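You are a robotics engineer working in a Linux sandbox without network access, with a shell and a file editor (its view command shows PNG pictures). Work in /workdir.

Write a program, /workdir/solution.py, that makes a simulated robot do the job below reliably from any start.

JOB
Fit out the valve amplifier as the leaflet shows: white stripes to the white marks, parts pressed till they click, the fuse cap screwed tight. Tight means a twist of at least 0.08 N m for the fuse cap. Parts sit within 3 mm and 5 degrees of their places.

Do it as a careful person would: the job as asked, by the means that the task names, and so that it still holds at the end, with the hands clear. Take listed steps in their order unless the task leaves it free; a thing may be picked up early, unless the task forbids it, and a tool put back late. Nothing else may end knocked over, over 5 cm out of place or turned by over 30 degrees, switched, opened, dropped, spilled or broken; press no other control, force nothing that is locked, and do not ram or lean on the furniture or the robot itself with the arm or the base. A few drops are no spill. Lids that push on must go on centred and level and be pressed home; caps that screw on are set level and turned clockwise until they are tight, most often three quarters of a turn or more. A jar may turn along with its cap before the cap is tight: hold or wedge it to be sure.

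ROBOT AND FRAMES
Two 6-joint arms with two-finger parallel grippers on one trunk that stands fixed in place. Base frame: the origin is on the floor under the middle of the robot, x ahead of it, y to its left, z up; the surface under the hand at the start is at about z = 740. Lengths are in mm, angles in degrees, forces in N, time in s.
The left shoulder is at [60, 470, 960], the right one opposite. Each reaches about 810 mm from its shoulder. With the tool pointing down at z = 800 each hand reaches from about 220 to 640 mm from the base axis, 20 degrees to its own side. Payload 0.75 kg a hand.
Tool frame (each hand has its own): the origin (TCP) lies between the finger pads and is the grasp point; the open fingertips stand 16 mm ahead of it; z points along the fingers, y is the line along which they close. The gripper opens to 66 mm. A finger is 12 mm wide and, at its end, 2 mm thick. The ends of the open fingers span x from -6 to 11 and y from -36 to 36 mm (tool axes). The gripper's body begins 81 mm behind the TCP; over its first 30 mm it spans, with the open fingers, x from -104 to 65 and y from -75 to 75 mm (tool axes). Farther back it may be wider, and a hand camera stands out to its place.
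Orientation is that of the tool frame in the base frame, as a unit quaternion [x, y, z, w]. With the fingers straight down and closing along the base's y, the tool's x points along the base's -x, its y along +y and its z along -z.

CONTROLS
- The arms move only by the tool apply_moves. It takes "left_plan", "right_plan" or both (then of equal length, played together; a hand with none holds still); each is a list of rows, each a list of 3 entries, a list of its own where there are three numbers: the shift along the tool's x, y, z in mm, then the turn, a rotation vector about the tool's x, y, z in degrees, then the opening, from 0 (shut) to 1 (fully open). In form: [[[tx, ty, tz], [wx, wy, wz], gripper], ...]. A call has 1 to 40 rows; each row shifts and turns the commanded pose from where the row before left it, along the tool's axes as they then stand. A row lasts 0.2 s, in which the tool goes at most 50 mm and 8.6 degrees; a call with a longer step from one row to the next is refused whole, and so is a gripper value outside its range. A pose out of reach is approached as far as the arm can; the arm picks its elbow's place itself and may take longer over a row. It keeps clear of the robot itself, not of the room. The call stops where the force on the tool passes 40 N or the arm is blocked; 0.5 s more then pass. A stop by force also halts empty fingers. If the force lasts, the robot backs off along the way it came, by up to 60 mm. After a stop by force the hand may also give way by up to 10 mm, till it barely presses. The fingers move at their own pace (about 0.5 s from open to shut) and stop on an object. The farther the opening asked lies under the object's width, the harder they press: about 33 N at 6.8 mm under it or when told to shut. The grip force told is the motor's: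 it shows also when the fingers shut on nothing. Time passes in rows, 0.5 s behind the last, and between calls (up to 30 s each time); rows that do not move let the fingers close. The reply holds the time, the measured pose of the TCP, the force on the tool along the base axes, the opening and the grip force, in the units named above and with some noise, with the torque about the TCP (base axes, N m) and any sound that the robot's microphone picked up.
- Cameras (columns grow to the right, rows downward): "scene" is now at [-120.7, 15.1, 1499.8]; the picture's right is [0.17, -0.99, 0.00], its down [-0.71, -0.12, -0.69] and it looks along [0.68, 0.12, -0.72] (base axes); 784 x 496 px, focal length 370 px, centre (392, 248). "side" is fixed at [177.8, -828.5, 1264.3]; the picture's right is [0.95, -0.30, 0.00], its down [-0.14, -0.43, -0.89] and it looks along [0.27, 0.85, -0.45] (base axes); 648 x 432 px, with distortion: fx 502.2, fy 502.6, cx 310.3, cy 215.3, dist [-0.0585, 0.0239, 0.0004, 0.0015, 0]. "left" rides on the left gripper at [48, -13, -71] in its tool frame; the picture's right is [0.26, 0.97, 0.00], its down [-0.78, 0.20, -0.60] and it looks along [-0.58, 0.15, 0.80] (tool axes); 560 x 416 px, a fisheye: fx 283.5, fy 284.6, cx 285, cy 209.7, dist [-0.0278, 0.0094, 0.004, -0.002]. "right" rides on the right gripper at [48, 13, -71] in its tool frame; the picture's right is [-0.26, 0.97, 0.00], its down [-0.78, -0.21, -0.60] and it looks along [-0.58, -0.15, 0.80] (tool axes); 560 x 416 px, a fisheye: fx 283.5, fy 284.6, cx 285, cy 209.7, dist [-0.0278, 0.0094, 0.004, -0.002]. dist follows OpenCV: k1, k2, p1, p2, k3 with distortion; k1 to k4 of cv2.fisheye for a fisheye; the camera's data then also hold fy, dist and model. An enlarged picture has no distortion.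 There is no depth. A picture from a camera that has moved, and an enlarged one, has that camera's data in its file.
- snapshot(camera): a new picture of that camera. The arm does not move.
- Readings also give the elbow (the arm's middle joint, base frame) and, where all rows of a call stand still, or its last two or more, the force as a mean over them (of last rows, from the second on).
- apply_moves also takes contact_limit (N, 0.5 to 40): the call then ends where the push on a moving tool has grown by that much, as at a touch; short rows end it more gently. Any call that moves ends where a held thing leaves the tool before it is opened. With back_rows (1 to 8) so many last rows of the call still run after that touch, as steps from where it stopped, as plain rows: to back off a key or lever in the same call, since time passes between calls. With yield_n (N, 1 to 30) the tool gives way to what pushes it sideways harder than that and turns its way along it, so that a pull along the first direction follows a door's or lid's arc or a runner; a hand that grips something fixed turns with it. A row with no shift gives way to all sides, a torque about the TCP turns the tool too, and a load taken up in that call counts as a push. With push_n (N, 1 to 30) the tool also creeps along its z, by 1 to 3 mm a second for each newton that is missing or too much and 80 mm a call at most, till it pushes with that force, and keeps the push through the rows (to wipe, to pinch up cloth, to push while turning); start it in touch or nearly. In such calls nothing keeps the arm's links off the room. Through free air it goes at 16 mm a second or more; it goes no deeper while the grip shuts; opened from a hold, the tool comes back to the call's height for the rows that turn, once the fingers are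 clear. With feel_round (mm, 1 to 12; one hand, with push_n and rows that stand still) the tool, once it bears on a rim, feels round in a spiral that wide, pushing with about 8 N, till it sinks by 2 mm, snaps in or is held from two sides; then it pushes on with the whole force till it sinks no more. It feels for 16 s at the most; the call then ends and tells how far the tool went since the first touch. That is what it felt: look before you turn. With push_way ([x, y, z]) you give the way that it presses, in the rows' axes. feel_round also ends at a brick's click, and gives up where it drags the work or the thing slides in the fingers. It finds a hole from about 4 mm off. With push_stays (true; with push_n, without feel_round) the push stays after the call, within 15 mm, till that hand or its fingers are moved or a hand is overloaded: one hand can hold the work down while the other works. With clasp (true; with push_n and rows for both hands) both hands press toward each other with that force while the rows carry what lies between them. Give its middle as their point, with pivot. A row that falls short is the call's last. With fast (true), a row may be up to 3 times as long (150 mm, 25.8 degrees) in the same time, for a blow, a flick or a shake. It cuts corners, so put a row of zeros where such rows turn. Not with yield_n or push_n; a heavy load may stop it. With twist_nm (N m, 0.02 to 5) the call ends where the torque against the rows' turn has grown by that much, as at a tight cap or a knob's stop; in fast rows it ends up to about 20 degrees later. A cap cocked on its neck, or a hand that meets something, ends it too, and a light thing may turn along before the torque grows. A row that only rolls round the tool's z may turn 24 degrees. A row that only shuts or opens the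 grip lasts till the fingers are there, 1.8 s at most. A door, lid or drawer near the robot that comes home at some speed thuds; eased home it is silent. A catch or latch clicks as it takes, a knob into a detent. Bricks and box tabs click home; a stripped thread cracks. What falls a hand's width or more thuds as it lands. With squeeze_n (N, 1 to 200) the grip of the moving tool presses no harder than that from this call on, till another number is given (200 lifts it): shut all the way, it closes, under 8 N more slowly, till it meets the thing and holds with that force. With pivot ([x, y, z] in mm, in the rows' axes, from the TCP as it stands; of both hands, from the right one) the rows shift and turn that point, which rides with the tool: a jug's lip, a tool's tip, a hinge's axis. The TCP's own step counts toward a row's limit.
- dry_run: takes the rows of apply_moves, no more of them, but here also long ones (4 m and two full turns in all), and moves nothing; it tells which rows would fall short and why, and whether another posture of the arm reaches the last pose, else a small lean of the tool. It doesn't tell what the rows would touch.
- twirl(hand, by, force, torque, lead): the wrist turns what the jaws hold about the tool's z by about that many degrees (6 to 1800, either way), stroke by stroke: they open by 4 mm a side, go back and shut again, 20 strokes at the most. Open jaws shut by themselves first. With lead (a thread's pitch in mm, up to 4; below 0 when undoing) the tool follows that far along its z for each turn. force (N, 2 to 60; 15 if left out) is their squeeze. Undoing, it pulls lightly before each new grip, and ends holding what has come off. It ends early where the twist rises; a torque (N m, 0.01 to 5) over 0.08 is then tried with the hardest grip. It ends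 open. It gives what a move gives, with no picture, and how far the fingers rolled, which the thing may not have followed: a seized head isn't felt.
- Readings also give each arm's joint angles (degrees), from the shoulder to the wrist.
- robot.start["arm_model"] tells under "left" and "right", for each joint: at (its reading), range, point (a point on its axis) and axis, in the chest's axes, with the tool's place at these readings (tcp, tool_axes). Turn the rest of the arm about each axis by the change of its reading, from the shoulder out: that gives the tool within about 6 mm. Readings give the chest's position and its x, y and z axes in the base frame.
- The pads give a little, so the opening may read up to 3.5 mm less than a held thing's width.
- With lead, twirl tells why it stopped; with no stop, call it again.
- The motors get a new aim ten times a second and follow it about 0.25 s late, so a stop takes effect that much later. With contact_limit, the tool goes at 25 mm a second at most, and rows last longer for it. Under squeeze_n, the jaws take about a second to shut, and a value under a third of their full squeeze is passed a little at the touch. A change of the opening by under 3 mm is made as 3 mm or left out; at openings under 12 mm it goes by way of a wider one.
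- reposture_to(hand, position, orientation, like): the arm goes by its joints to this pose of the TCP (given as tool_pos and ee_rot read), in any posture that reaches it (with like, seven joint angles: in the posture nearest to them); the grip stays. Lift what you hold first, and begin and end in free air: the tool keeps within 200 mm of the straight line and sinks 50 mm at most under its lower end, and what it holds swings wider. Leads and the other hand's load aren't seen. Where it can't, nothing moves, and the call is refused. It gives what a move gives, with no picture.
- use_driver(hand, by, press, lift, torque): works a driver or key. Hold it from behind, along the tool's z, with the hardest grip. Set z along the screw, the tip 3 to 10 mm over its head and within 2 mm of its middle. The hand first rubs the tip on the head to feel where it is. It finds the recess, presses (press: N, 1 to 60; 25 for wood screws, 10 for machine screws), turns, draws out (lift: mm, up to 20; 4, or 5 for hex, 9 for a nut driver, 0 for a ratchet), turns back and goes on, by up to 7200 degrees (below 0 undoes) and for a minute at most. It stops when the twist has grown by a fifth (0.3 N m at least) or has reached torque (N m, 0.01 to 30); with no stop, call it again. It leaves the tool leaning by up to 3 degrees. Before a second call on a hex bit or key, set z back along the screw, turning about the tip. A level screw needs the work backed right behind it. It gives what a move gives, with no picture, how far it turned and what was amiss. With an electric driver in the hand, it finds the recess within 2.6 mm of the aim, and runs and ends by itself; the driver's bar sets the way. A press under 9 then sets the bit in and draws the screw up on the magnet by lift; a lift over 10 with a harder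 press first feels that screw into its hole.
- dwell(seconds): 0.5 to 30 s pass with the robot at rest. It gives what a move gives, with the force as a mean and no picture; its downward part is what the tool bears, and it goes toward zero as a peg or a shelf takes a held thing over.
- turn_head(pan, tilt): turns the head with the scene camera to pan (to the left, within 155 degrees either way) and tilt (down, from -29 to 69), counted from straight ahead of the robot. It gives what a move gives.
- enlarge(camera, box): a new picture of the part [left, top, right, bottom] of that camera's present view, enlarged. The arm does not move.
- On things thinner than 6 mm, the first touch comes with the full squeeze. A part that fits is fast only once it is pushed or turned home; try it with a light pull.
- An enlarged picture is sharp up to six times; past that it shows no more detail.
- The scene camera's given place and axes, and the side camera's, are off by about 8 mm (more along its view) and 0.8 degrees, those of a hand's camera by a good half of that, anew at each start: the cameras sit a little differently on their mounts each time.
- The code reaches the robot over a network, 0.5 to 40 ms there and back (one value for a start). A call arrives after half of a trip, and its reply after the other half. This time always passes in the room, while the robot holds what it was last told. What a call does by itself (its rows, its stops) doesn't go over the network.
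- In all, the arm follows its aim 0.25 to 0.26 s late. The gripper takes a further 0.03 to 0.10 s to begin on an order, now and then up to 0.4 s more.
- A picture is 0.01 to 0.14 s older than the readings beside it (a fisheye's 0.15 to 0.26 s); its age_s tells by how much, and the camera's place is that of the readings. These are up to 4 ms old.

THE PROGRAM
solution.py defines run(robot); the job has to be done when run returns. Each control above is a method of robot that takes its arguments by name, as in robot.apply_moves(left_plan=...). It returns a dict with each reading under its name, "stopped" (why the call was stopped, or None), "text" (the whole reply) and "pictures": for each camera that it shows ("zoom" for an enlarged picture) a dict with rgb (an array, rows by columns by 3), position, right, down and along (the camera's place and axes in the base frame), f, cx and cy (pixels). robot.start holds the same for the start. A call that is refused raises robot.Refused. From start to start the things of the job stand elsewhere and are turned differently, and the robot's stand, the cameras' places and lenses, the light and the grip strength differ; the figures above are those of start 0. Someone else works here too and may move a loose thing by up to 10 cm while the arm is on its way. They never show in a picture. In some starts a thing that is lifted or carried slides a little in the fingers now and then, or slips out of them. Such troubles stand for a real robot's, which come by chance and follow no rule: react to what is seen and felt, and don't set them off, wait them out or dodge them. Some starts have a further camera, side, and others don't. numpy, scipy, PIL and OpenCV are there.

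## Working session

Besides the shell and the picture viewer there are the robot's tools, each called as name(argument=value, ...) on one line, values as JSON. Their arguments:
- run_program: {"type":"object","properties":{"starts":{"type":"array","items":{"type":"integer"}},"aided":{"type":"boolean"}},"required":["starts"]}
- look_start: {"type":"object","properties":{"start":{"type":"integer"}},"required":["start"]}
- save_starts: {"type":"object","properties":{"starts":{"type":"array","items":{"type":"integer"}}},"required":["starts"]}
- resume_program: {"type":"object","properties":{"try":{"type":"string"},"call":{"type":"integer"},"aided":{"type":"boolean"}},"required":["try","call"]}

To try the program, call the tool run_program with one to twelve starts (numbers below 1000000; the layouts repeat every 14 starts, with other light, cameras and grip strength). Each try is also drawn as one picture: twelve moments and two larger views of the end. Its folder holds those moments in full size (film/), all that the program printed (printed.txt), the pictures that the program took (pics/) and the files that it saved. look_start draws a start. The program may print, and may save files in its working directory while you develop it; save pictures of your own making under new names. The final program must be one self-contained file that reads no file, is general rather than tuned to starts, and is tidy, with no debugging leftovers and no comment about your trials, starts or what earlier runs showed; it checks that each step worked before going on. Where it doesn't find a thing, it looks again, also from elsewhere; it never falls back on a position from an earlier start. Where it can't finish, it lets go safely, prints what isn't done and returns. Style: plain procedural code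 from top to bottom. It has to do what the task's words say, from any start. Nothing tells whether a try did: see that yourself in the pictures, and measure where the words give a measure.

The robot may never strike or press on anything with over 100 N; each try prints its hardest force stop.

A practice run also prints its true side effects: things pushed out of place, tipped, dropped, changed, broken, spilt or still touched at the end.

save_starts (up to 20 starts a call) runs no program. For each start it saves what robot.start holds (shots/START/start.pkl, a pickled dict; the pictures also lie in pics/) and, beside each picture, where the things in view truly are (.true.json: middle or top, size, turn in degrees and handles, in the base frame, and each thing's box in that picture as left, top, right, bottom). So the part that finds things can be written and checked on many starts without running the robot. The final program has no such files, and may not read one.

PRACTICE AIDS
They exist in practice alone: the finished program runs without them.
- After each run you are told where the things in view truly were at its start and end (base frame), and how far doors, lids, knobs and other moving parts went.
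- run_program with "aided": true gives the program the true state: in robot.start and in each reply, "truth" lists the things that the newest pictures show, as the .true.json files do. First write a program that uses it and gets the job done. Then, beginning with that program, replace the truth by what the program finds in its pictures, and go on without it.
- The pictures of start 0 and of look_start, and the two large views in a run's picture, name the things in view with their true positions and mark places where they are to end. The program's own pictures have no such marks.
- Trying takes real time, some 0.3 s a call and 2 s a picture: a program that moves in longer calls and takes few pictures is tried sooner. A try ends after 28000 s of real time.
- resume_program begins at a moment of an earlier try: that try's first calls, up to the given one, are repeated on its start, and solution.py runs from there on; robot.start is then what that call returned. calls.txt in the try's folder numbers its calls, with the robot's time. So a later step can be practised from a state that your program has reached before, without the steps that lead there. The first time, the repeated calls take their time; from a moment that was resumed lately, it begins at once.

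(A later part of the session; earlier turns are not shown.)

```bash
cd /workdir; cat src/50_find.py src/65_start.py
```

```text
# ---------------------------------------------------------------------------------------------
# Finding the parts
# ---------------------------------------------------------------------------------------------
def plan_view(views, low, high, parts=(), scale=4 / 3):
    """Pictures taken from one place, joined and redrawn as a camera there sees the table that looks straight down;
    low and high are the corners (x, y) and scale the pixels to a millimetre. Known things are covered up."""
    width, height = np.round((np.array(high) - low) * scale).astype(int)
    xs, ys = low[0] + (np.arange(width) + 0.5) / scale, high[1] - (np.arange(height) + 0.5) / scale
    total, weights = np.zeros((height, width, 3), np.float32), np.zeros((height, width), np.float32)
    for view in views:
        for rows in np.array_split(np.arange(height), 12):
            pixels = project(view, np.stack(np.meshgrid(xs, ys[rows], [LYING]), -1)[:, :, 0])
            weight = np.clip(np.minimum(pixels, view.size - pixels).min(-1) / 20, 1e-4, 1)
            total[rows] += sample(view.raw, pixels) * weight[..., None]
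            weights[rows] += weight
    total /= weights[..., None]
    eye = view.camera[:3, 3]
    plan = view_of({"rgb": total, "f": scale * (eye[2] - LYING), "cx": (eye[0] - low[0]) * scale,
                    "cy": (high[1] - eye[1]) * scale}, frame(eye) @ rx(180))
    body, *features = chassis_solids()
    plan.free, plan.covers = (weights > 0.05).astype(np.float32), [body]
    cover_up(plan, view.robot + features + bodies(parts))
    return plan


def cover_up(plan, solids, left=0):
    """Leave the solids' places in a plan view out of the search: wholly, or with some left, for edges only."""
    covered = np.zeros(plan.free.shape, np.uint8)
    for solid in solids:
        if (solid.points[:, 2] < plan.camera[2, 3] - 20).all():
            corners = cv2.convexHull(np.round(project(plan, solid.points)).astype(np.int32))
            cv2.fillConvexPoly(covered, corners, 1)
            cv2.polylines(covered, [corners], True, 1, 4)
    plan.free[covered > 0] *= left


def soft(value, zero, one):
    return np.clip((value - zero) / (one - zero), 0, 1)


def disc(radius):
    return cv2.getStructuringElement(cv2.MORPH_ELLIPSE, (2 * radius + 1, 2 * radius + 1))


def colours(view):
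    """For each colour that the parts have, how much (0 to 1) each pixel is of it."""
    if "colours" not in view.maps:
        r, g, b = np.log(view.rgb + 8).transpose(2, 0, 1)
        light = view.rgb.mean(2) / TABLE_GREY
        green, blue = soft(g - np.maximum(r, b), 0.06, 0.17), soft(b - np.maximum(r, g), 0.25, 0.5)
        plain = soft(np.maximum(np.maximum(r, g), b) - np.minimum(np.minimum(r, g), b), 0.45, 0.28)
        grey = plain * (1 - green)
        smooth = cv2.GaussianBlur(g, (0, 0), 2)
        shaded = soft(np.hypot(*np.gradient(smooth)), 0.002, 0.007)
        view.maps["colours"] = {
            "blue": blue, "yellow": soft(np.minimum(r, g) - b, 0.6, 0.9) * soft(r - g, 0.55, 0.4),
            "rust": soft(r - g, 0.35, 0.6) * soft(g - b, 0, 0.18), "dark": soft(light, 0.75, 0.5) * grey,
            "grey": grey * soft(light, 0.3, 0.5), "glass": plain * soft(light, 1.15, 0.85) * soft(light, 0.25, 0.4),
            "shaded": cv2.blur(shaded, (5, 5)), "pale": grey * soft(light, 1.2, 1.45), "green": green}
    return view.maps["colours"]


def paint_points(kind, T, eye):
    """For each of the part's colours, points in its middle that should show it."""
    across = unit(np.cross(T[:3, 2], eye - T[:3, 3]))
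    return [(colour, np.array([T[:3, 3] + z * T[:3, 2] + s * half * across
                               for z in np.linspace(z0, z1, 5) for s in (-1, 0, 1)]))
            for colour, z0, z1, half in kind.paint]


def paint_score(plan, kind, T):
    score = 1
    for colour, points in paint_points(kind, T, plan.camera[:3, 3]):
        pixels = project(plan, points)
        seen = inside(plan, pixels) & (sample(plan.free, pixels) > 0.1)
        score *= 0.1 + 0.9 * (sample(colours(plan)[colour], pixels) @ seen) / max(seen.sum(), 5)
    return score ** (1 / len(kind.paint))


def resting(kind, stance, x, y, yaw):
    """The pose of a part on a mat whose middle is over x, y."""
    if stance == "lying":
        return shift(x, y, MAT + 0.95 * kind.radius) @ rz(yaw) @ ry(90) @ shift(z=-kind.height / 2)
    T = shift(x, y, MAT + 1.15 * kind.pins) @ rz(yaw)
    return flipped(kind, T) if stance == "inverted" else T


def flipped(kind, T):
    return T @ shift(z=kind.height) @ ry(180)


def yaws_of(kind, stance):
    """The turns about the vertical in which a part at rest looks different."""
    if stance == "lying" or kind is COVER:
        return range(0, 180 if kind in (COVER, SCREEN, FUSE) else 360, 10)
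    return range(0, 360, 20) if kind in KNOBS and stance == "standing" else [0]


def slid_sum(layers, cells, weights, rows, columns, border):
    """The weighted sum of the layers' values at the cells, for every shift in rows and columns."""
    total = np.zeros((len(rows), len(columns)), np.float32)
    for layer, (i, j), weight in zip(layers, np.clip(cells, -border, border) + border, weights):
        total += weight * layer[rows[0] + j:rows[-1] + 1 + j, columns[0] + i:columns[-1] + 1 + i]
    return total


def rough_places(plan, kind, stance, count, cell=4, border=60):
    """The likeliest poses of a part in a plan view, by sliding its outline and colours over it."""
    eye = plan.camera[:3, 3]
    shrink = lambda image: np.pad(cv2.blur(image, (cell, cell))[cell // 2::cell, cell // 2::cell], border)
    free = shrink(np.floor(plan.free))
    edges = np.pad(edge_maps(plan, cell), [(0, 0)] + [(border - 1, border - 1)] * 2) * free + 0.1 * (1 - free)
    paints = {colour: shrink(colours(plan)[colour] * np.ceil(plan.free)) for colour, *_ in kind.paint}
    height, width = np.array(edges.shape[1:]) - 2 * border
    blocks = lambda n: np.array_split(np.arange(n), int(n * cell / max(0.22 * plan.f, 55)) + 1)
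    yaws = yaws_of(kind, stance)
    score = np.zeros((len(yaws), height, width), np.float32)
    whole = Record(**{**vars(plan), "free": None, "covers": [], "size": plan.size + 2000, "centre": plan.centre + 1000})
    level = carry(resting(kind, stance, 0, 0, 0), Z * kind.height / 2)[2]
    for rows, columns in itertools.product(blocks(height), blocks(width)):
        pixel = np.array([columns.mean(), rows.mean()]) * cell + cell // 2
        around = np.s_[rows[0] + border - 15:rows[-1] + border + 15, columns[0] + border - 15:columns[-1] + border + 15]
        if any((layer[around] > 0.4).sum() < 3 for layer in paints.values()):
            continue
        for k, yaw in enumerate(yaws):
            T = resting(kind, stance, *on_level(plan, pixel, level)[:2], yaw)
            to_cells = lambda pixels: np.round((pixels - pixel) / cell).astype(int)
            traced = trace(whole, kind.outline, T, np.zeros((1, 6)))
            edge = slid_sum([edges[i] for i in edge_layers(traced)], to_cells(traced.pixels - 1000),
                            traced.weight / traced.weight.sum(), rows, columns, border)
            for colour, points in paint_points(kind, T, eye):
                edge = edge * (0.1 + slid_sum([paints[colour]] * 15, to_cells(project(plan, points)), [0.06] * 15,
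                                              rows, columns, border)) ** (1 / len(kind.paint))
            score[k, rows[0]:rows[-1] + 1, columns[0]:columns[-1] + 1] = edge
    places = []
    for _ in range(count):
        k, j, i = np.unravel_index(score.argmax(), score.shape)
        if score[k, j, i] > 0.02:
            x, y, _ = on_level(plan, np.array([i, j]) * cell + cell // 2, level)
            places.append(resting(kind, stance, x, y, yaws[k]))
        alike = np.arange(k - 3, k + 4) % len(yaws) if kind in LONG + [COVER] else slice(None)
        score[alike, max(j - 4, 0):j + 5, max(i - 4, 0):i + 5] = -1
    return places


def middle_of(kind, T):
    return carry(T, Z * kind.height / 2)


def leeway(kind, stance, T, slide, rise, swing=7):
    """How a part at rest may differ from the pose T."""
    middle = middle_of(kind, T)
    if stance == "lying":
        return freedom(frame(middle) @ rz(heading(T[:3, 2])), (slide, slide, rise), (0, 6, swing))
    lean = 5 if kind.pins else 2 if kind is COVER else 0.7
    return freedom(frame(middle), (slide, slide, rise), (lean, lean, swing * (len(yaws_of(kind, stance)) > 1)))


def floor_under(point):
    return MAT if any((np.abs(carry(inv(T), point)[:2]) < (160, 140)).all() for T in world.trays) else TABLE


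def on_deck(kind, T):
    return (np.abs(carry(inv(world.chassis), middle_of(kind, T))[:2]) < (148, 98)).all()


def matched(view, kind, stance, T, tries=0, slide=4, rise=None):
    """The part as it fits a view near T, with scores of 0 to 1 for its edges alone and with its colours."""
    found = fit([view], kind.outline, T, leeway(kind, stance, T, slide, rise or 1.2 + 1.3 * (stance == "lying")), tries)
    whole = kind.outline(carry(inv(found.pose), view.camera[:3, 3]))[:, 9].sum()
    edges = min(found.score, found.support / (0.6 * whole))
    return Record(kind=kind, stance=stance, pose=found.pose, edges=edges, score=edges * paint_score(view, kind, found.pose))


def on_its_floor(plan, kind, T):
    """The pose T, which is meant for a mat, moved along the line of sight to what the part rests on."""
    ray = middle_of(kind, T) - plan.camera[:3, 3]
    high, low = (shift(*ray * (floor - MAT) / ray[2]) @ T for floor in (DECK, floor_under(middle_of(kind, T))))
    return high if on_deck(kind, high) else low


def solids_of(part):
    return placed(part.pose, part.kind.solids)


def bodies(parts):
    return [solids_of(part)[0] for part in parts]


def overlaps(part, solids):
    axis = carry(part.pose, np.outer(np.linspace(0.15, 0.85, 6) * part.kind.height, Z))
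    return any(depth_outside(solid, axis).min() < 0.3 * part.kind.radius for solid in solids)


def near_stand(kind, T):
    return norm(world.stands[kind is FUSE][:, :2] - T[:2, 3], axis=1).min() < 4 + kind.radius


def candidates(plan, kind, stances, count):
    """Parts of a kind that the plan view may show."""
    found = []
    for stance in stances:
        places = [on_its_floor(plan, kind, T) for T in rough_places(plan, kind, stance, count)]
        if stance == "standing" and kind.pins:
            places = [T for T in places if near_stand(kind, T)]
        quick = sorted([(matched(plan, kind, stance, T), T) for T in places], key=lambda pair: -pair[0].score)
        found += [part for part, _ in quick]
        found += [matched(plan, kind, stance, T, 4) for part, T in quick[:count // 2] if part.score > 0.1]
    return found


def likeliest(found, wanted, others):
    """The best candidates, so many of each kind, that overlap neither each other, nor some other parts, nor the
    chassis. One counts for less where a hand has failed to find its like."""
    taken, wanted, kept = chassis_solids() + bodies(others), list(wanted), []
    failures = lambda part: sum(other.kind is part.kind and overlaps(part, bodies([other])) for other in world.refuted)
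    found = [Record(**{**vars(part), "score": part.score * 0.55 ** failures(part)}) for part in found]
    for part in sorted(found, key=lambda part: -part.score):
        if part.kind in wanted and part.score > 0.2 and not overlaps(part, taken + bodies(kept)):
            wanted.remove(part.kind)
            kept.append(part)
    return kept


def is_clear(part):
    """Whether a part's score is one that chance doesn't give."""
    return part.score > (0.38 if part.kind in LONG else 0.55) or part.edges > 0.7 and part.score > 0.35


def patches(mask):
    """The pixels of a mask's largest patches, the largest first."""
    _, labels, sizes, _ = cv2.connectedComponentsWithStats(mask.astype(np.uint8))
    return [np.argwhere(labels == 1 + i)[:, ::-1] for i in np.argsort(-sizes[1:, 4])[:6]]


def squared(points):
    """The four poses of the level rectangle round some points."""
    (x, y), _, turn = cv2.minAreaRect(points[:, :2].astype(np.float32))
    return [shift(x, y, points[0, 2]) @ rz(turn + quarter) for quarter in (0, 90, 180, 270)]


def find_trays(plan):
    """The two trays and their ring stands."""
    mat = cv2.morphologyEx((colours(plan)["green"] > 0.5).astype(np.uint8), cv2.MORPH_OPEN, disc(9))
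    mat = cv2.morphologyEx(mat, cv2.MORPH_CLOSE, disc(16))
    left = np.arange(len(mat))[:, None] < project(plan, world.chassis[:3, 3])[1]
    trays = []
    for half, stands, guesses in ((left, STANDS, world.trays[:1]), (~left, FUSE_STAND, world.trays[1:])):
        guesses += [T for patch in patches(mat * half)[:1] for T in squared(on_level(plan, patch[::7], MAT))]
        if not guesses:
            raise Trouble("a tray is not in view")
        edges = tray_edges(stands)
        found = [fit([plan], lambda eye: edges, T, freedom(T, (6, 6, 0), (0, 0, 2))) for T in guesses]
        trays.append(max(found, key=lambda f: f.support).pose)
    world.trays, world.stands, world.tray_solids = trays, [], []
    for T, stands in zip(trays, (STANDS, FUSE_STAND)):
        world.stands.append(carry(T, [(x, y, 0) for x, y, *_ in stands]))
        solids = placed(T, TRAY_SOLIDS + [drum(r, 0, h, (x, y)) for x, y, r, _, h in stands])
        world.tray_solids += solids
        cover_up(plan, solids[1:5] + solids[5:] * (stands is STANDS), 0.4)


def bench():
    """The span (in y) of the table that the trays and what lies between them take up."""
    edges = np.vstack([carry(T, TRAY_SOLIDS[0].points) for T in world.trays])[:, 1]
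    return edges.min(), edges.max()


def find_leaflet(plan):
    """The leaflet, which stands at the back of the table."""
    pale = cv2.erode(cv2.morphologyEx(colours(plan)["pale"], cv2.MORPH_CLOSE, disc(2)), disc(4))
    pages = [on_level(plan, patch[::5], TABLE) for patch in patches(pale > 0.5) if len(patch) > 900]
    pages, world.backdrop = [page for page in pages if page[:, 0].min() > 680], []
    if pages:
        paper = np.vstack(pages)
        world.backdrop = [hull(np.vstack([paper + offset for offset in ([-6, 0, 0], [150, 0, 0], [150, 0, 300], [54, 0, 300])]))]
        cover_up(plan, [hull(np.vstack([paper + 15 * X, paper + [150, 0, 1]]))])


def find_parts(plan, wanted, former=()):
    """The loose parts (so many of each kind) in a plan view: first those that show clearly in their usual stances,
    then the best of the rest, in any stance or as they were seen before."""
    parts, wanted, doubtful = [], list(wanted), []
    for kind in [kind for kind in SEARCH_ORDER if kind in wanted]:
        found = candidates(plan, kind, STANCES[kind][0], 6 + 3 * wanted.count(kind))
        if kind is FUSE:        # it hardly shows, but its stand does
            found = [matched(plan, FUSE, "standing", resting(FUSE, "standing", *world.stands[1][0, :2], 0), 0, 1)]
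            found[0].score += 0.45 * inside(plan, project(plan, found[0].pose[:3, 3]))
        doubtful += found
        for part in filter(is_clear, likeliest(found, wanted, parts)):
            cover_up(plan, bodies([part]))
            wanted.remove(kind)
            parts.append(part)
    for kind in set(wanted):
        doubtful += candidates(plan, kind, sum(STANCES[kind], []), 9)
    low, high = bench()
    doubtful = [part for part in doubtful if low - 20 < middle_of(part.kind, part.pose)[1] < high + 20]
    doubtful += [Record(**{**vars(part), "score": 0.33}) for part in former]
    return parts + likeliest(doubtful, wanted, parts)


# ---------------------------------------------------------------------------------------------
# Getting the lie of the land
# ---------------------------------------------------------------------------------------------
FOOTPRINT = np.array([(x, y, 0) for x in (-152, 152) for y in (-100, 100)], float)


def begin(robot):
    state.robot, state.heard, state.lenses = robot, "", robot.start["pictures"]
    world.fitted, world.loose, world.refuted, world.trays = [], [], [], []
    for hand in HANDS:
        arms[hand] = Record(offsets=np.zeros(7), mount=MOUNT[hand], trim=np.zeros((2, 6)), opening=OPENING, load=None)
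    note(robot.start)
    for hand in HANDS:
        reset_aim(hand)
    follow({hand: paced(hand, [joints(hand), HOME[hand]]) for hand in HANDS})
    note(robot.turn_head(pan=2, tilt=47))
    state.head = told_pose(robot.snapshot(camera="scene")["pictures"]["scene"])


def way_to_go(T, goal):
    return norm(carry(goal, FOOTPRINT) - carry(T, FOOTPRINT), axis=1).max()


def chassis_view(camera, T, points=FOOTPRINT * 1.15):
    view = look(camera, carry(T, points))
    view.covers += placed(T, bodies(world.fitted))
    return view


def find_chassis():
    """Find the chassis anywhere on the table with the scene camera."""
    view = look("scene", np.array([(x, y, DECK) for x in (230, 760) for y in (-170, 280)]))
    r, g, b = view.rgb.transpose(2, 0, 1)
    red = ((r > 1.7 * g) & (r > 1.7 * b) & (r > 60) & (g < 1.35 * b + 8)).astype(np.uint8)
    red = cv2.morphologyEx(cv2.morphologyEx(red, cv2.MORPH_OPEN, disc(1)), cv2.MORPH_CLOSE, disc(4))
    guesses = [shift(15) @ T for patch in patches(red)[:1] for T in squared(on_level(view, patch, DECK))]
    if not guesses:
        raise Trouble("the chassis is not in view")
    view, found = look("scene", ball(guesses[0][:3, 3], 210)[[0, 1, 3, 4]]), []
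    for T in guesses:
        view.covers = view.robot + placed(T, bodies(world.fitted))
        found.append(fit([view], chassis_outline, T, freedom(T, (10, 10, 0), (0, 0, 2)), 4, 2))
    best = max(found, key=lambda f: f.support)
    if best.score < 0.3:
        raise Trouble("the chassis is not in view")
    world.chassis = best.pose
    return view


def check_chassis():
    """Look where the chassis is now; tell by how much it has moved."""
    before = world.chassis
    found = fit([chassis_view("scene", before)], chassis_outline, before, freedom(before, (6, 6, 0), (0, 0, 2)), 4)
    world.chassis = found.pose
    if found.score < 0.4:
        park(*HANDS)
        find_chassis()
    return way_to_go(before, world.chassis)


def aimed(hand, point, tilt, roll, side):
    """The tool's pose at a point, leaning away from the shoulder."""
    return shift(*point) @ rz(heading(point - SHOULDER[hand])) @ ry(-tilt) @ rx(side) @ DOWN @ rz(roll)


def calibrate():
    """Find the joints' offsets and the cameras' places and colour casts from pictures of the fingers and the chassis."""
    state.gains, greys = dict.fromkeys(("scene", *HANDS), 1), {}
    first = camera_sighting(find_chassis(), chassis_outline, world.chassis, 8, 0.7, 4)
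    state.first_chassis, state.sightings, state.calibration = world.chassis, [], np.zeros(29)
    for hand in HANDS:
        for opening in (30, OPENING):
            edges = finger_edges(grip(hand, opening))
            view = look(hand, carry(tool(hand), [(10, -48, 16), (10, 48, 16), (-20, 0, -20), (22, 0, 16)]))
            view.covers = []
            state.sightings.append((hand, None, camera_sighting(view, lambda eye: edges, tool(hand), 4.5, 0.4, 8)))
            solve_calibration()
        for tilt, roll, side, far in ((25, 0, 0, 170), (25, 130, 0, 190), (50, 20, 25, 190), (15, -130, 0, 190),
                                      (40, -30, -30, 150)):
            T = aimed(hand, world.chassis[:3, 3] - [30, SIDE[hand] * 30, 0], tilt, roll, side) @ shift(-25, 0, -far)
            inward = unit(SHOULDER[hand] - T[:3, 3]) * [1, 1, 0]
            postures = posture(hand, np.array([shift(*inward * d) @ T for d in range(0, 300, 10)]))
            for q in postures[postures[:, 4] > 10][:1]:
                follow({hand: paced(hand, [joints(hand), q])}, 2)
                view = chassis_view(hand, world.chassis)
                seen = camera_sighting(view, chassis_outline, world.chassis, 8, 2.5, 6)
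                if seen.score > 0.45:
                    state.sightings.append((hand, arms[hand].motors, seen))
                    greys.setdefault(hand, []).append(table_colour(view, view.camera @ inv(seen.camera)))
                misfits = solve_calibration()
        follow({hand: paced(hand, [joints(hand), HOME[hand]])})
    view = chassis_view("scene", world.chassis)
    seen = camera_sighting(view, chassis_outline, world.chassis, 8, 0.7, 4)
    if seen.score < 0.4 or way_to_go(inv(first.camera), inv(seen.camera)) > 5 or len(misfits) < 11:
        raise Trouble("the chassis did not stay in view")
    state.head, greys["scene"] = world.chassis @ seen.camera, [table_colour(view, view.camera @ inv(seen.camera))]
    state.gains = {camera: TABLE_GREY / np.median(colours_seen, 0) for camera, colours_seen in greys.items()}


def wanted_kinds():
    kinds = [job.kind for job in JOBS if job not in world.fitted]
    for arm in arms.values():
        if arm.load:
            kinds.remove(arm.load.kind)
    return kinds


def survey():
    """Look the whole table over for the trays, the leaflet and the parts that are still to be fitted."""
    park(*HANDS)
    tiles = (look("scene", np.array([(x, y, LYING) for x in xs for y in ys]))
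             for xs in ((240, 540), (510, 830)) for ys in ((200, 570), (-130, 240), (-470, -90)))
    plan = plan_view(tiles, (220, -520), (860, 620))
    find_trays(plan)
    find_leaflet(plan)
    world.loose = find_parts(plan, wanted_kinds(), world.loose)
    map_room()


def look_down(hand, spot, radius, height):
    """A view from the hand's camera, as steeply from above as it gets, of a patch of the table, or None."""
    eyes = np.array([aimed(hand, spot, tilt, roll, 0) @ shift(-25, 0, -height)
                     for tilt in range(0, 60, 10) for roll in (0, 180)])
    eyes = np.array([along(C[:3, 3], spot - C[:3, 3], C[:3, 0]) for C in eyes @ arms[hand].mount])
    postures = posture(hand, eyes @ inv(arms[hand].mount))
    cost = strain(postures) + (eyes[:, 2, 2] + 1) * 10 + np.nan_to_num(np.abs(postures - joints(hand)).max(1)) / 200
    if not np.isfinite(cost.min()):
        return None
    park(OTHER[hand])
    travel(hand, postures[cost.argmin()], 2)
    return look(hand, ball(spot, radius)[[0, 1, 3, 4]])


def search(kind):
    """Look for a part that the scene camera does not show with the hands' cameras, patch by patch."""
    side, found = 1 if kind.pins or kind is SCREEN else -1, []
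    spots = [(x, side * y, LYING) for y in (230, 430, 0, -230, -430) for x in (620, 380)]
    for spot in np.array([world.chassis[:3, 3], *spots]):
        view = look_down("left" if spot[1] > 0 else "right", spot, 170, 250)
        if view:
            found += find_parts(plan_view([view], spot[:2] - 175, spot[:2] + 175, world.loose), [kind])
        if any(map(is_clear, found)):
            break
    if not found:
        world.refuted = []
        raise Trouble(f"the {kind.name} is not to be seen")
    world.loose.append(max(found, key=lambda part: part.score))
    map_room()
```

```bash
cd /workdir; cat src/10_geo.py src/15_arm.py src/40_move.py src/45_look.py
```

```text
"""Fit out the valve amplifier with two arms, as its leaflet shows."""
import itertools

import cv2
import numpy as np
from scipy.linalg import expm
from scipy.ndimage import gaussian_filter1d, maximum_filter1d
from scipy.optimize import least_squares
from scipy.spatial import ConvexHull
from scipy.spatial.transform import Rotation

# ---------------------------------------------------------------------------------------------
# Poses (4 x 4 matrices; millimetres and degrees) and convex solids
# ---------------------------------------------------------------------------------------------
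X, Y, Z = np.eye(3)
norm, inv = np.linalg.norm, np.linalg.inv


class Record:
    """A bundle of named values."""

    def __init__(self, **values):
        vars(self).update(values)


def unit(v):
    v = np.asarray(v, float)
    return v / np.maximum(norm(v, axis=-1, keepdims=True), 1e-9)


def wrap(a):
    return (a + 180) % 360 - 180


def sin(a):
    return np.sin(np.radians(a))


def cos(a):
    return np.cos(np.radians(a))


def atan2(y, x):
    return np.degrees(np.arctan2(y, x))


def acos(value):
    return np.degrees(np.arccos(np.clip(value, -1, 1)))


def angle(a, b):
    return acos(unit(a) @ unit(b))


def shift(x=0., y=0., z=0.):
    return np.array([[1., 0, 0, x], [0, 1, 0, y], [0, 0, 1, z], [0, 0, 0, 1]])


def rx(a):
    c, s = cos(a), sin(a)
    return np.array([[1, 0, 0, 0], [0, c, -s, 0], [0, s, c, 0], [0, 0, 0, 1.]])


def ry(a):
    c, s = cos(a), sin(a)
    return np.array([[c, 0, s, 0], [0, 1, 0, 0], [-s, 0, c, 0], [0, 0, 0, 1.]])


def rz(a):
    c, s = cos(a), sin(a)
    return np.array([[c, -s, 0, 0], [s, c, 0, 0], [0, 0, 1, 0], [0, 0, 0, 1.]])


def frame(position, axes=np.eye(3)):
    T = np.eye(4)
    T[:3, :3], T[:3, 3] = axes, position
    return T


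def along(position, z, x_hint):
    """The pose with this z axis whose x axis is nearest to the hint."""
    y = unit(np.cross(z, x_hint))
    return frame(position, np.column_stack([np.cross(y, unit(z)), y, unit(z)]))


def carry(T, points):
    """The points moved by T, or by each of an array of poses."""
    if T.ndim > 2:
        return points @ np.swapaxes(T[..., :3, :3], -1, -2) + T[..., None, :3, 3]
    return np.asarray(points, float) @ T[:3, :3].T + T[:3, 3]


def turn_of(T):
    return np.degrees(Rotation.from_matrix(T[:3, :3]).as_rotvec())


def turned(rotation_vector, position=(0, 0, 0)):
    return frame(position, Rotation.from_rotvec(np.radians(rotation_vector)).as_matrix())


def heading(v):
    return atan2(v[1], v[0])


def between(A, B, share):
    T = A @ turned(turn_of(inv(A) @ B) * share)
    T[:3, 3] = A[:3, 3] + share * (B[:3, 3] - A[:3, 3])
    return T


def screw(twist):
    v, w = twist[:3], twist[3:]
    return expm(np.array([[0, -w[2], w[1], v[0]], [w[2], 0, -w[0], v[1]], [-w[1], w[0], 0, v[2]], [0, 0, 0, 0]]))


def freedom(T, slide, swing):
    """Twists (rows) that shift along and turn about the axes of T by so much each."""
    rows = [np.r_[T[:3, i] * s, 0, 0, 0] for i, s in enumerate(slide) if s]
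    spins = [T[:3, i] * np.radians(s) for i, s in enumerate(swing) if s]
    return np.array(rows + [np.r_[np.cross(T[:3, 3], w), w] for w in spins]).reshape(-1, 6)


def ring_points(radius, z, count=16, centre=(0, 0)):
    a = np.arange(count) * 360 / count
    return np.column_stack([centre[0] + radius * cos(a), centre[1] + radius * sin(a), np.full(count, float(z))])


def hull(points):
    """A convex solid: its corners and its faces' planes (rows n, d with n . x + d <= 0 inside)."""
    points = np.asarray(points, float)
    planes = np.unique(np.round(ConvexHull(points).equations, 5), axis=0)
    middle = (points.min(0) + points.max(0)) / 2
    return Record(points=points, planes=planes, middle=middle, reach=norm(points - middle, axis=1).max())


def block(xs, ys, zs):
    return hull(list(itertools.product(xs, ys, zs)))


def drum(radius, z0, z1, centre=(0, 0), top_radius=None):
    return hull(np.vstack([ring_points(radius, z0, 16, centre), ring_points(top_radius or radius, z1, 16, centre)]))


def placed(T, solids):
    back = inv(T)
    return [Record(points=carry(T, s.points), planes=s.planes @ back, middle=carry(T, s.middle), reach=s.reach)
            for s in solids]


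def depth_outside(solid, points):
    return (points @ solid.planes[:, :3].T + solid.planes[:, 3]).max(-1)


def gap(points, solids):
    """No more than the distance from the solids to the nearest of the points (of each set of them)."""
    return np.min([depth_outside(solid, points).min(-1) for solid in solids], 0)


def skin(solid, step):
    """Points all over a solid's surface, about a step apart."""
    low, high = solid.points.min(0), solid.points.max(0)
    grid = np.array(list(itertools.product(*[np.linspace(a, b, int((b - a) / step) + 2) for a, b in zip(low, high)])))
    depth = depth_outside(solid, grid)
    return np.vstack([solid.points, grid[(depth < 0.1) & (depth > -0.6 * step)]])


def hidden(points, eye, solids, grow=-0.4):
    """Which of the points the solids (grown by so much) hide from the eye."""
    covered = np.zeros(len(points), bool)
    if not len(points):
        return covered
    middle = points.mean(0)
    extent, way = norm(points - middle, axis=1).max(), eye - middle
    for solid in solids:
        nearest = middle + way * np.clip((solid.middle - middle) @ way / (way @ way), 0, 1)
        if norm(solid.middle - nearest) > solid.reach + extent + 1:
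            continue
        at_point = points @ solid.planes[:, :3].T + solid.planes[:, 3] - grow
        at_eye = solid.planes[:, :3] @ eye + solid.planes[:, 3] - grow
        slope = at_eye - at_point
        cross = -at_point / np.where(np.abs(slope) < 1e-9, 1e-9, slope)
        enter = np.where(slope < 0, cross, 0).max(1)
        leave = np.where(slope >= 0, cross, 1).min(1)
        covered |= np.maximum(enter, 0) < np.minimum(leave, 1)
    return covered


# ---------------------------------------------------------------------------------------------
# The arms: waist, shoulder, elbow, forearm roll, wrist pitch, wrist roll
# ---------------------------------------------------------------------------------------------
HANDS = ("left", "right")
OTHER = {"left": "right", "right": "left"}
SIDE = {"left": -1, "right": 1}
SHOULDER = {"left": np.array([60., 470, 960]), "right": np.array([60., -470, 960])}
UPPER_ARM, ELBOW_OFFSET, FOREARM, WRIST = 305.85, 11.23, 300., 199.7
LOWEST = np.array([-175., -104, 2, -175, 4, -175])
HIGHEST = np.array([175., 70, 178, 175, 126, 175])
STIFFNESS = np.array([0.75, 4.6, 4.0, 0.17, 0.65, 0.18])     # N m a degree
OPENING = 66.
DOWN = ry(180)
arms = {hand: Record(offsets=np.zeros(7)) for hand in HANDS}


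def links(hand, q):
    """The frames of the six joints (each turns about its z, y, y, x, y, x) and of the tool."""
    s = SIDE[hand]
    waist = shift(*SHOULDER[hand]) @ rz(s * q[0])
    upper = waist @ ry(q[1] + ELBOW_OFFSET)
    fore = upper @ shift(z=UPPER_ARM) @ ry(q[2] - ELBOW_OFFSET - 90)
    rolled = fore @ shift(FOREARM) @ rx(s * q[3])
    pitched = rolled @ ry(q[4])
    last = pitched @ rx(s * q[5])
    return [waist, upper, fore, rolled, pitched, last, last @ shift(WRIST) @ ry(90)]


def forward(hand, q):
    return links(hand, q)[-1]


def posture(hand, T, slack=4.):
    """The joint angles that reach T (or each of an array of poses); NaN where they would come
    within the slack (millimetres, degrees) of the arm's limits."""
    wrist = T[..., :3, 3] - WRIST * T[..., :3, 2] - SHOULDER[hand]
    far, waist = norm(wrist, axis=-1), atan2(wrist[..., 1], wrist[..., 0])
    bend = acos((far ** 2 - UPPER_ARM ** 2 - FOREARM ** 2) / (2 * UPPER_ARM * FOREARM))
    rise = 90 - acos(wrist[..., 2] / far) + atan2(FOREARM * sin(bend), UPPER_ARM + FOREARM * cos(bend))
    ahead = np.stack([cos(waist) * cos(bend - rise), sin(waist) * cos(bend - rise), -sin(bend - rise)], -1)
    left = np.stack([-sin(waist), cos(waist), 0 * waist], -1)
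    M = np.stack([ahead, left, np.cross(ahead, left)], -2) @ T[..., :3, :3]
    q = np.stack([SIDE[hand] * waist, 90 - rise - ELBOW_OFFSET, bend + ELBOW_OFFSET,
                  SIDE[hand] * atan2(M[..., 1, 2], -M[..., 2, 2]), acos(M[..., 0, 2]),
                  SIDE[hand] * atan2(M[..., 0, 1], -M[..., 0, 0])], -1)
    motors, margins = q - arms[hand].offsets[:6], slack * np.array([1, 0.3, 1, 1, 1, 1])
    good = (far < UPPER_ARM + FOREARM - slack) & ((motors > LOWEST + margins) & (motors < HIGHEST - margins)).all(-1)
    return np.where(good[..., None], q, np.nan)


def strain(q):
    """How awkward a posture is: 0 when easy, infinite when out of reach."""
    beyond = (np.maximum(q - [90, 60, 150, 100, 108, 150], 0) / [30, 10, 10, 40, 10, 15]
              + np.maximum([-90, -70, 46, -100, 30, -150] - q, 0) / [30, 10, 16, 40, 12, 15])
    return np.nan_to_num((beyond ** 2).sum(-1), nan=np.inf)


def jacobian(hand, q, point=(0, 0, 0)):
    """Rows, one a joint: how a point of the tool moves (metres a radian) and how the tool turns."""
    frames = links(hand, q)
    axes = np.array([F[:3, i] for F, i in zip(frames, (2, 1, 1, 0, 1, 0))])
    axes[[0, 3, 5]] *= SIDE[hand]
    levers = carry(frames[-1], point) - np.array([F[:3, 3] for F in frames[:6]])
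    return np.hstack([np.cross(axes, levers) / 1000, axes])


def shoulder_load(hand, q):
    """The torque (N m) of the arm's weight about the shoulder."""
    frames = links(hand, q)
    return sum(weight * carry(inv(frames[0]), frames[i][:3, 3])[0] for i, weight in ((2, 7.9), (4, 7.5), (6, 3))) / 1000


def lead(hand, q, way):
    """How far the motors' aims have to be ahead for the joints to move in these ways (+1, -1)."""
    load = shoulder_load(hand, q)
    sag = jacobian(hand, q, (-17, 0, -100))[:, 2] * [0, 0, 1.25, 5, 2, 16] - [0, 0.16 * load, 0, 0, 0, 0]
    return sag + way * np.array([0.13, 0.17 + 0.085 * load, 0.35, 0.16, 0.17, 0.13])


# ---------------------------------------------------------------------------------------------
# Moving. Joint angles and poses are true ones (readings plus the calibrated offsets); the
# motors' aims run ahead of them by what friction, sag and a wanted push take up.
# ---------------------------------------------------------------------------------------------
state, world = Record(), Record()


class Trouble(Exception):
    """A step did not work."""


def note(reply):
    """Keep what a reply tells about the arms."""
    state.reading = reply
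    state.heard += "".join(line for line in reply["text"].splitlines() if line.startswith("heard"))
    for hand, arm in arms.items():
        q = np.delete(np.array(reply[hand + "_joint angles"], float), 2)
        miss = reply[hand + "_tool_pos"] - forward(hand, q)[:3, 3]
        slopes = np.radians(1000 * jacobian(hand, q)[:, :3])
        arm.motors = q + slopes @ np.linalg.solve(slopes.T @ slopes + 4 * np.eye(3), miss)
        arm.width = reply[hand + "_gripper_width"]
    return reply


def true_joints(hand, motors, offsets):
    load = shoulder_load(hand, motors)
    return motors + offsets[:6] + [0, offsets[6] * (load - 6), 0, 0, 0, 0]


def joints(hand):
    return true_joints(hand, arms[hand].motors, arms[hand].offsets)


def tool(hand):
    return forward(hand, joints(hand))


def reset_aim(hand):
    """Set the motors' aim to where the arm stands."""
    arm = arms[hand]
    arm.aim, arm.way = forward(hand, arm.motors + lead(hand, arm.motors, 0)), np.zeros(6)
    try:
        note(state.robot.reposture_to(hand=hand, position=arm.aim[:3, 3].tolist(),
                                      orientation=Rotation.from_matrix(arm.aim[:3, :3]).as_quat().tolist(),
                                      like=np.insert(arm.motors, 2, 0).tolist()))
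    except state.robot.Refused:
        arm.aim = forward(hand, arm.motors)


def rows_to(arm, aim):
    """Rows from the arm's present aim to a new one, rounded as the robot rounds them."""
    start, rows = arm.aim, []
    step = inv(start) @ aim
    count = int(max(norm(step[:3, 3]) / 49, norm(turn_of(step)) / 8.5)) + 1
    for i in range(count):
        step = inv(arm.aim) @ between(start, aim, (i + 1) / count)
        slide, turn = np.round(step[:3, 3], 1), np.round(turn_of(step), 2)
        arm.aim = arm.aim @ turned(turn, slide)
        rows.append([slide.tolist(), turn.tolist(), arm.opening / OPENING])
    return rows


def rows_along(hand, path, pushes=None):
    """Rows that take the joints along the path; pushes (rows of N m) are for the motors to add."""
    arm, rows = arms[hand], []
    last = joints(hand)
    for i, q in enumerate(path):
        arm.way = np.where(np.abs(q - last) > 0.02, np.sign(q - last), arm.way)
        motors = 2 * q - true_joints(hand, q, arm.offsets)
        motors += lead(hand, motors, arm.way) + arm.trim[(arm.way > 0).astype(int), range(6)]
        if pushes is not None:
            motors += pushes[i] / STIFFNESS
        rows += rows_to(arm, forward(hand, np.clip(motors, LOWEST + [1, 1, 1, 1, -9, 1], HIGHEST - 0.5)))
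        last = q
    return rows


def play(plans, rest=1, **options):
    """Send the hands' rows, with so many rows of rest behind them; tell whether they ended at a twist."""
    length = max(len(rows) for rows in plans.values()) + rest
    for hand, rows in plans.items():
        rows += [[[0, 0, 0], [0, 0, 0], arms[hand].opening / OPENING]] * (length - len(rows))
    for first in range(0, length, 40):
        reply = note(state.robot.apply_moves(**{hand + "_plan": rows[first:first + 40]
                                                for hand, rows in plans.items()}, **options))
        for hand in plans:
            if reply["stopped"] or f"{hand} hand out of reach" in reply["text"]:
                reset_aim(hand)
        if reply["stopped"]:
            if "torque grew" in reply["stopped"]:
                return True
            raise Trouble(f"a move was stopped ({reply['stopped']})")
    return False


def follow(paths, rest=1):
    """Move through free air along the hands' paths, and learn from where the joints come to rest."""
    before = {hand: joints(hand) for hand in paths}
    play({hand: rows_along(hand, path) for hand, path in paths.items()}, rest)
    for hand, path in paths.items():
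        arm, short = arms[hand], path[-1] - joints(hand)
        moved = np.abs(path[-1] - before[hand]) > 0.03
        if rest and np.abs(short).max() < 2.5:
            arm.trim *= 1 if np.abs(path[-1] - before[hand]).max() < 15 else 0.6
            arm.trim[(arm.way > 0).astype(int), range(6)] += 0.5 * short * moved
            arm.trim = np.clip(arm.trim, -0.8, 0.8)


def paced(hand, corners, speed=40., spin=7.5):
    """Joint angles, one a row, along straight pieces in joint space, easing off at the end."""
    fine = np.vstack([np.linspace(a, b, int(np.abs(b - a).max() / 3) + 2)[:-1]
                      for a, b in zip(corners, corners[1:])] + [corners[-1]])
    poses = [forward(hand, q) for q in fine]
    steps = [inv(a) @ b for a, b in zip(poses, poses[1:])]
    rows = np.cumsum([0] + [max(norm(s[:3, 3]) / speed, norm(turn_of(s)) / spin, 1e-6) for s in steps])
    marks = np.linspace(0, rows[-1], int(rows[-1]) + 2)[1:]
    if rows[-1] > 2:
        marks = np.r_[0.4, np.linspace(0.4, rows[-1] - 0.3, int(rows[-1]) + 1)[1:], rows[-1]]
    return np.column_stack([np.interp(marks, rows, fine[:, j]) for j in range(6)])


def line(hand, A, B, step):
    """Joint angles along the straight way of the tool from A to B."""
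    count = int(max(norm(B[:3, 3] - A[:3, 3]) / step, norm(turn_of(inv(A) @ B)) / 6)) + 1
    path = posture(hand, np.array([between(A, B, (i + 1) / count) for i in range(count)]), 0.5)
    if np.isnan(path).any() or np.abs(np.diff(path, axis=0)).max(initial=0) > 60:
        raise Trouble("a place is out of reach")
    return path


def straight(hand, T, step=12., rest=1):
    """Move the tool straight to T, by so many millimetres a row."""
    follow({hand: line(hand, tool(hand), T, step)}, rest)


def settle_at(hand, T, point=(0, 0, 0), within=0.8, tries=5):
    """Correct the tool's pose till a point of it is that near its place (its height matters less)."""
    for _ in range(tries):
        now = tool(hand)
        if norm((carry(now, point) - carry(T, point)) * [1, 1, 0.5]) < within and norm(turn_of(inv(now) @ T)) < 1:
            break
        straight(hand, T)


def grip(hand, opening, squeeze=200):
    arms[hand].opening = float(np.clip(opening, 0, OPENING))
    play({hand: []}, 1, squeeze_n=squeeze)
    return arms[hand].width


# ---------------------------------------------------------------------------------------------
# Looking, and calibrating the arms and cameras on the chassis and the fingers
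# ---------------------------------------------------------------------------------------------
def told_pose(picture):
    u, _, vt = np.linalg.svd(np.column_stack([picture["right"], picture["down"], picture["along"]]))
    return frame(picture["position"], u @ vt)


def camera_pose(camera):
    return state.head if camera == "scene" else tool(camera) @ arms[camera].mount


def hand_solids(hand, T, width):
    return placed(T, PALM[hand] + finger_solids(width))


def look(camera, points):
    """An enlarged picture that takes in the points."""
    lens = state.lenses[camera]
    q = carry(inv(camera_pose(camera)), points)
    if camera == "scene":
        flat = q[:, :2] / np.maximum(q[:, 2:], 1)
    else:
        off_axis = np.arctan2(norm(q[:, :2], axis=1), q[:, 2])[:, None]
        flat = unit(q[:, :2]) * off_axis * (1 + lens["dist"][0] * off_axis ** 2)
    size = np.array(lens["rgb"].shape[1::-1])
    pixels = np.clip(flat * lens["f"] + [lens["cx"], lens["cy"]], 0, size)
    shape = size if camera == "scene" else np.array([400, 400])
    half = shape / 2 * np.clip((np.ptp(pixels, axis=0) / shape).max(), 1 / 6, 1)
    middle = np.clip((pixels.min(0) + pixels.max(0)) / 2, half, size - half)
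    box = np.round(np.r_[middle - half, middle + half]).astype(int).tolist()
    picture = state.robot.enlarge(camera=camera, box=box)["pictures"]["zoom"]
    view = view_of({**picture, "rgb": np.float32(picture["rgb"] * state.gains[camera])}, camera_pose(camera))
    for hand, arm in arms.items():
        solids = hand_solids(hand, tool(hand), arm.width)
        view.covers += solids[-4:] if hand == camera else solids + forearm_solids(hand, joints(hand))
    view.robot = list(view.covers)
    return view


def forearm_solids(hand, q):
    frames = links(hand, q)
    return placed(frames[2] @ ry(90), [FOREARM_SOLID]) + placed(frames[1], [UPPER_ARM_SOLID])


FOREARM_SOLID, UPPER_ARM_SOLID = drum(38, -30, FOREARM + 30), drum(45, 0, UPPER_ARM)


def ball(centre, radius):
    return centre + radius * np.vstack([np.eye(3), -np.eye(3)])


def camera_sighting(view, outline, T, slide, swing, tries):
    """The camera's pose in the frame of a known thing that is about at T, with weights for it."""
    scale = np.array([slide] * 3 + [swing] * 3)
    found = fit([view], outline, T, freedom(view.camera, scale[:3], scale[3:]), tries)
    again = fit([view], outline, found.pose, freedom(view.camera, 3 * scale[:3], 3 * scale[3:]), 0)
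    doubt = again.spread * np.outer(3 * scale, 3 * scale) + np.diag([0.3] * 3 + [0.08] * 3) ** 2
    return Record(camera=inv(again.pose) @ view.camera, score=again.score, support=again.support,
                  weights=np.linalg.cholesky(np.linalg.inv(doubt)).T)


def table_colour(view, chassis):
    """The colour of the bare table in a view of the chassis: a grey half as bright as the sockets' white tops."""
    tops = carry(chassis, np.vstack([ring_points(r - 3, h, 12, (x, y)) for x, y, r, h, _ in SOCKETS]))
    white = np.percentile(sample(view.rgb, project(view, tops)), 70, axis=0)
    shades = view.rgb[::6, ::6].reshape(-1, 3) / white + 0.001
    greys = shades[(shades.max(1) < 1.3 * shades.min(1)) & (np.abs(shades[:, 1] - 0.52) < 0.17)]
    return 0.52 * white * np.median(np.vstack([greys / greys[:, 1:2], np.ones(3)]), 0)


def solve_calibration():
    """The joints' offsets, the cameras' mounts and the chassis' place that agree best with the sightings."""
    spread = np.r_[np.tile([1.2, 1, 1, 3, 2.5, 2.5, 0.06, 3.5, 3.5, 6, 0.45, 0.45, 0.45], 2), 30, 30, 5]

    def unpack(x):
        x = x * spread
        mounts = {hand: MOUNT[hand] @ turned(x[13 * i + 10:13 * i + 13], x[13 * i + 7:13 * i + 10])
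                  for i, hand in enumerate(HANDS)}
        return dict(zip(HANDS, (x[:7], x[13:20]))), mounts, state.first_chassis @ turned([0, 0, x[28]], [*x[26:28], 0])

    def misfit(x):
        offsets, mounts, chassis = unpack(x)
        rows = [x]
        for hand, motors, seen in state.sightings:
            camera = mounts[hand]
            if motors is not None:
                camera = inv(chassis) @ forward(hand, true_joints(hand, motors, offsets[hand])) @ camera
            miss = inv(seen.camera) @ camera
            rows.append(seen.weights @ np.r_[miss[:3, 3], turn_of(miss)])
        return np.concatenate(rows)

    result = least_squares(misfit, state.calibration, loss="soft_l1", f_scale=2, ftol=1e-4)
    state.calibration = result.x
    offsets, mounts, world.chassis = unpack(result.x)
    for hand, arm in arms.items():
        arm.offsets, arm.mount = offsets[hand], mounts[hand]
    return norm(result.fun[len(spread):].reshape(-1, 6), axis=1)
```

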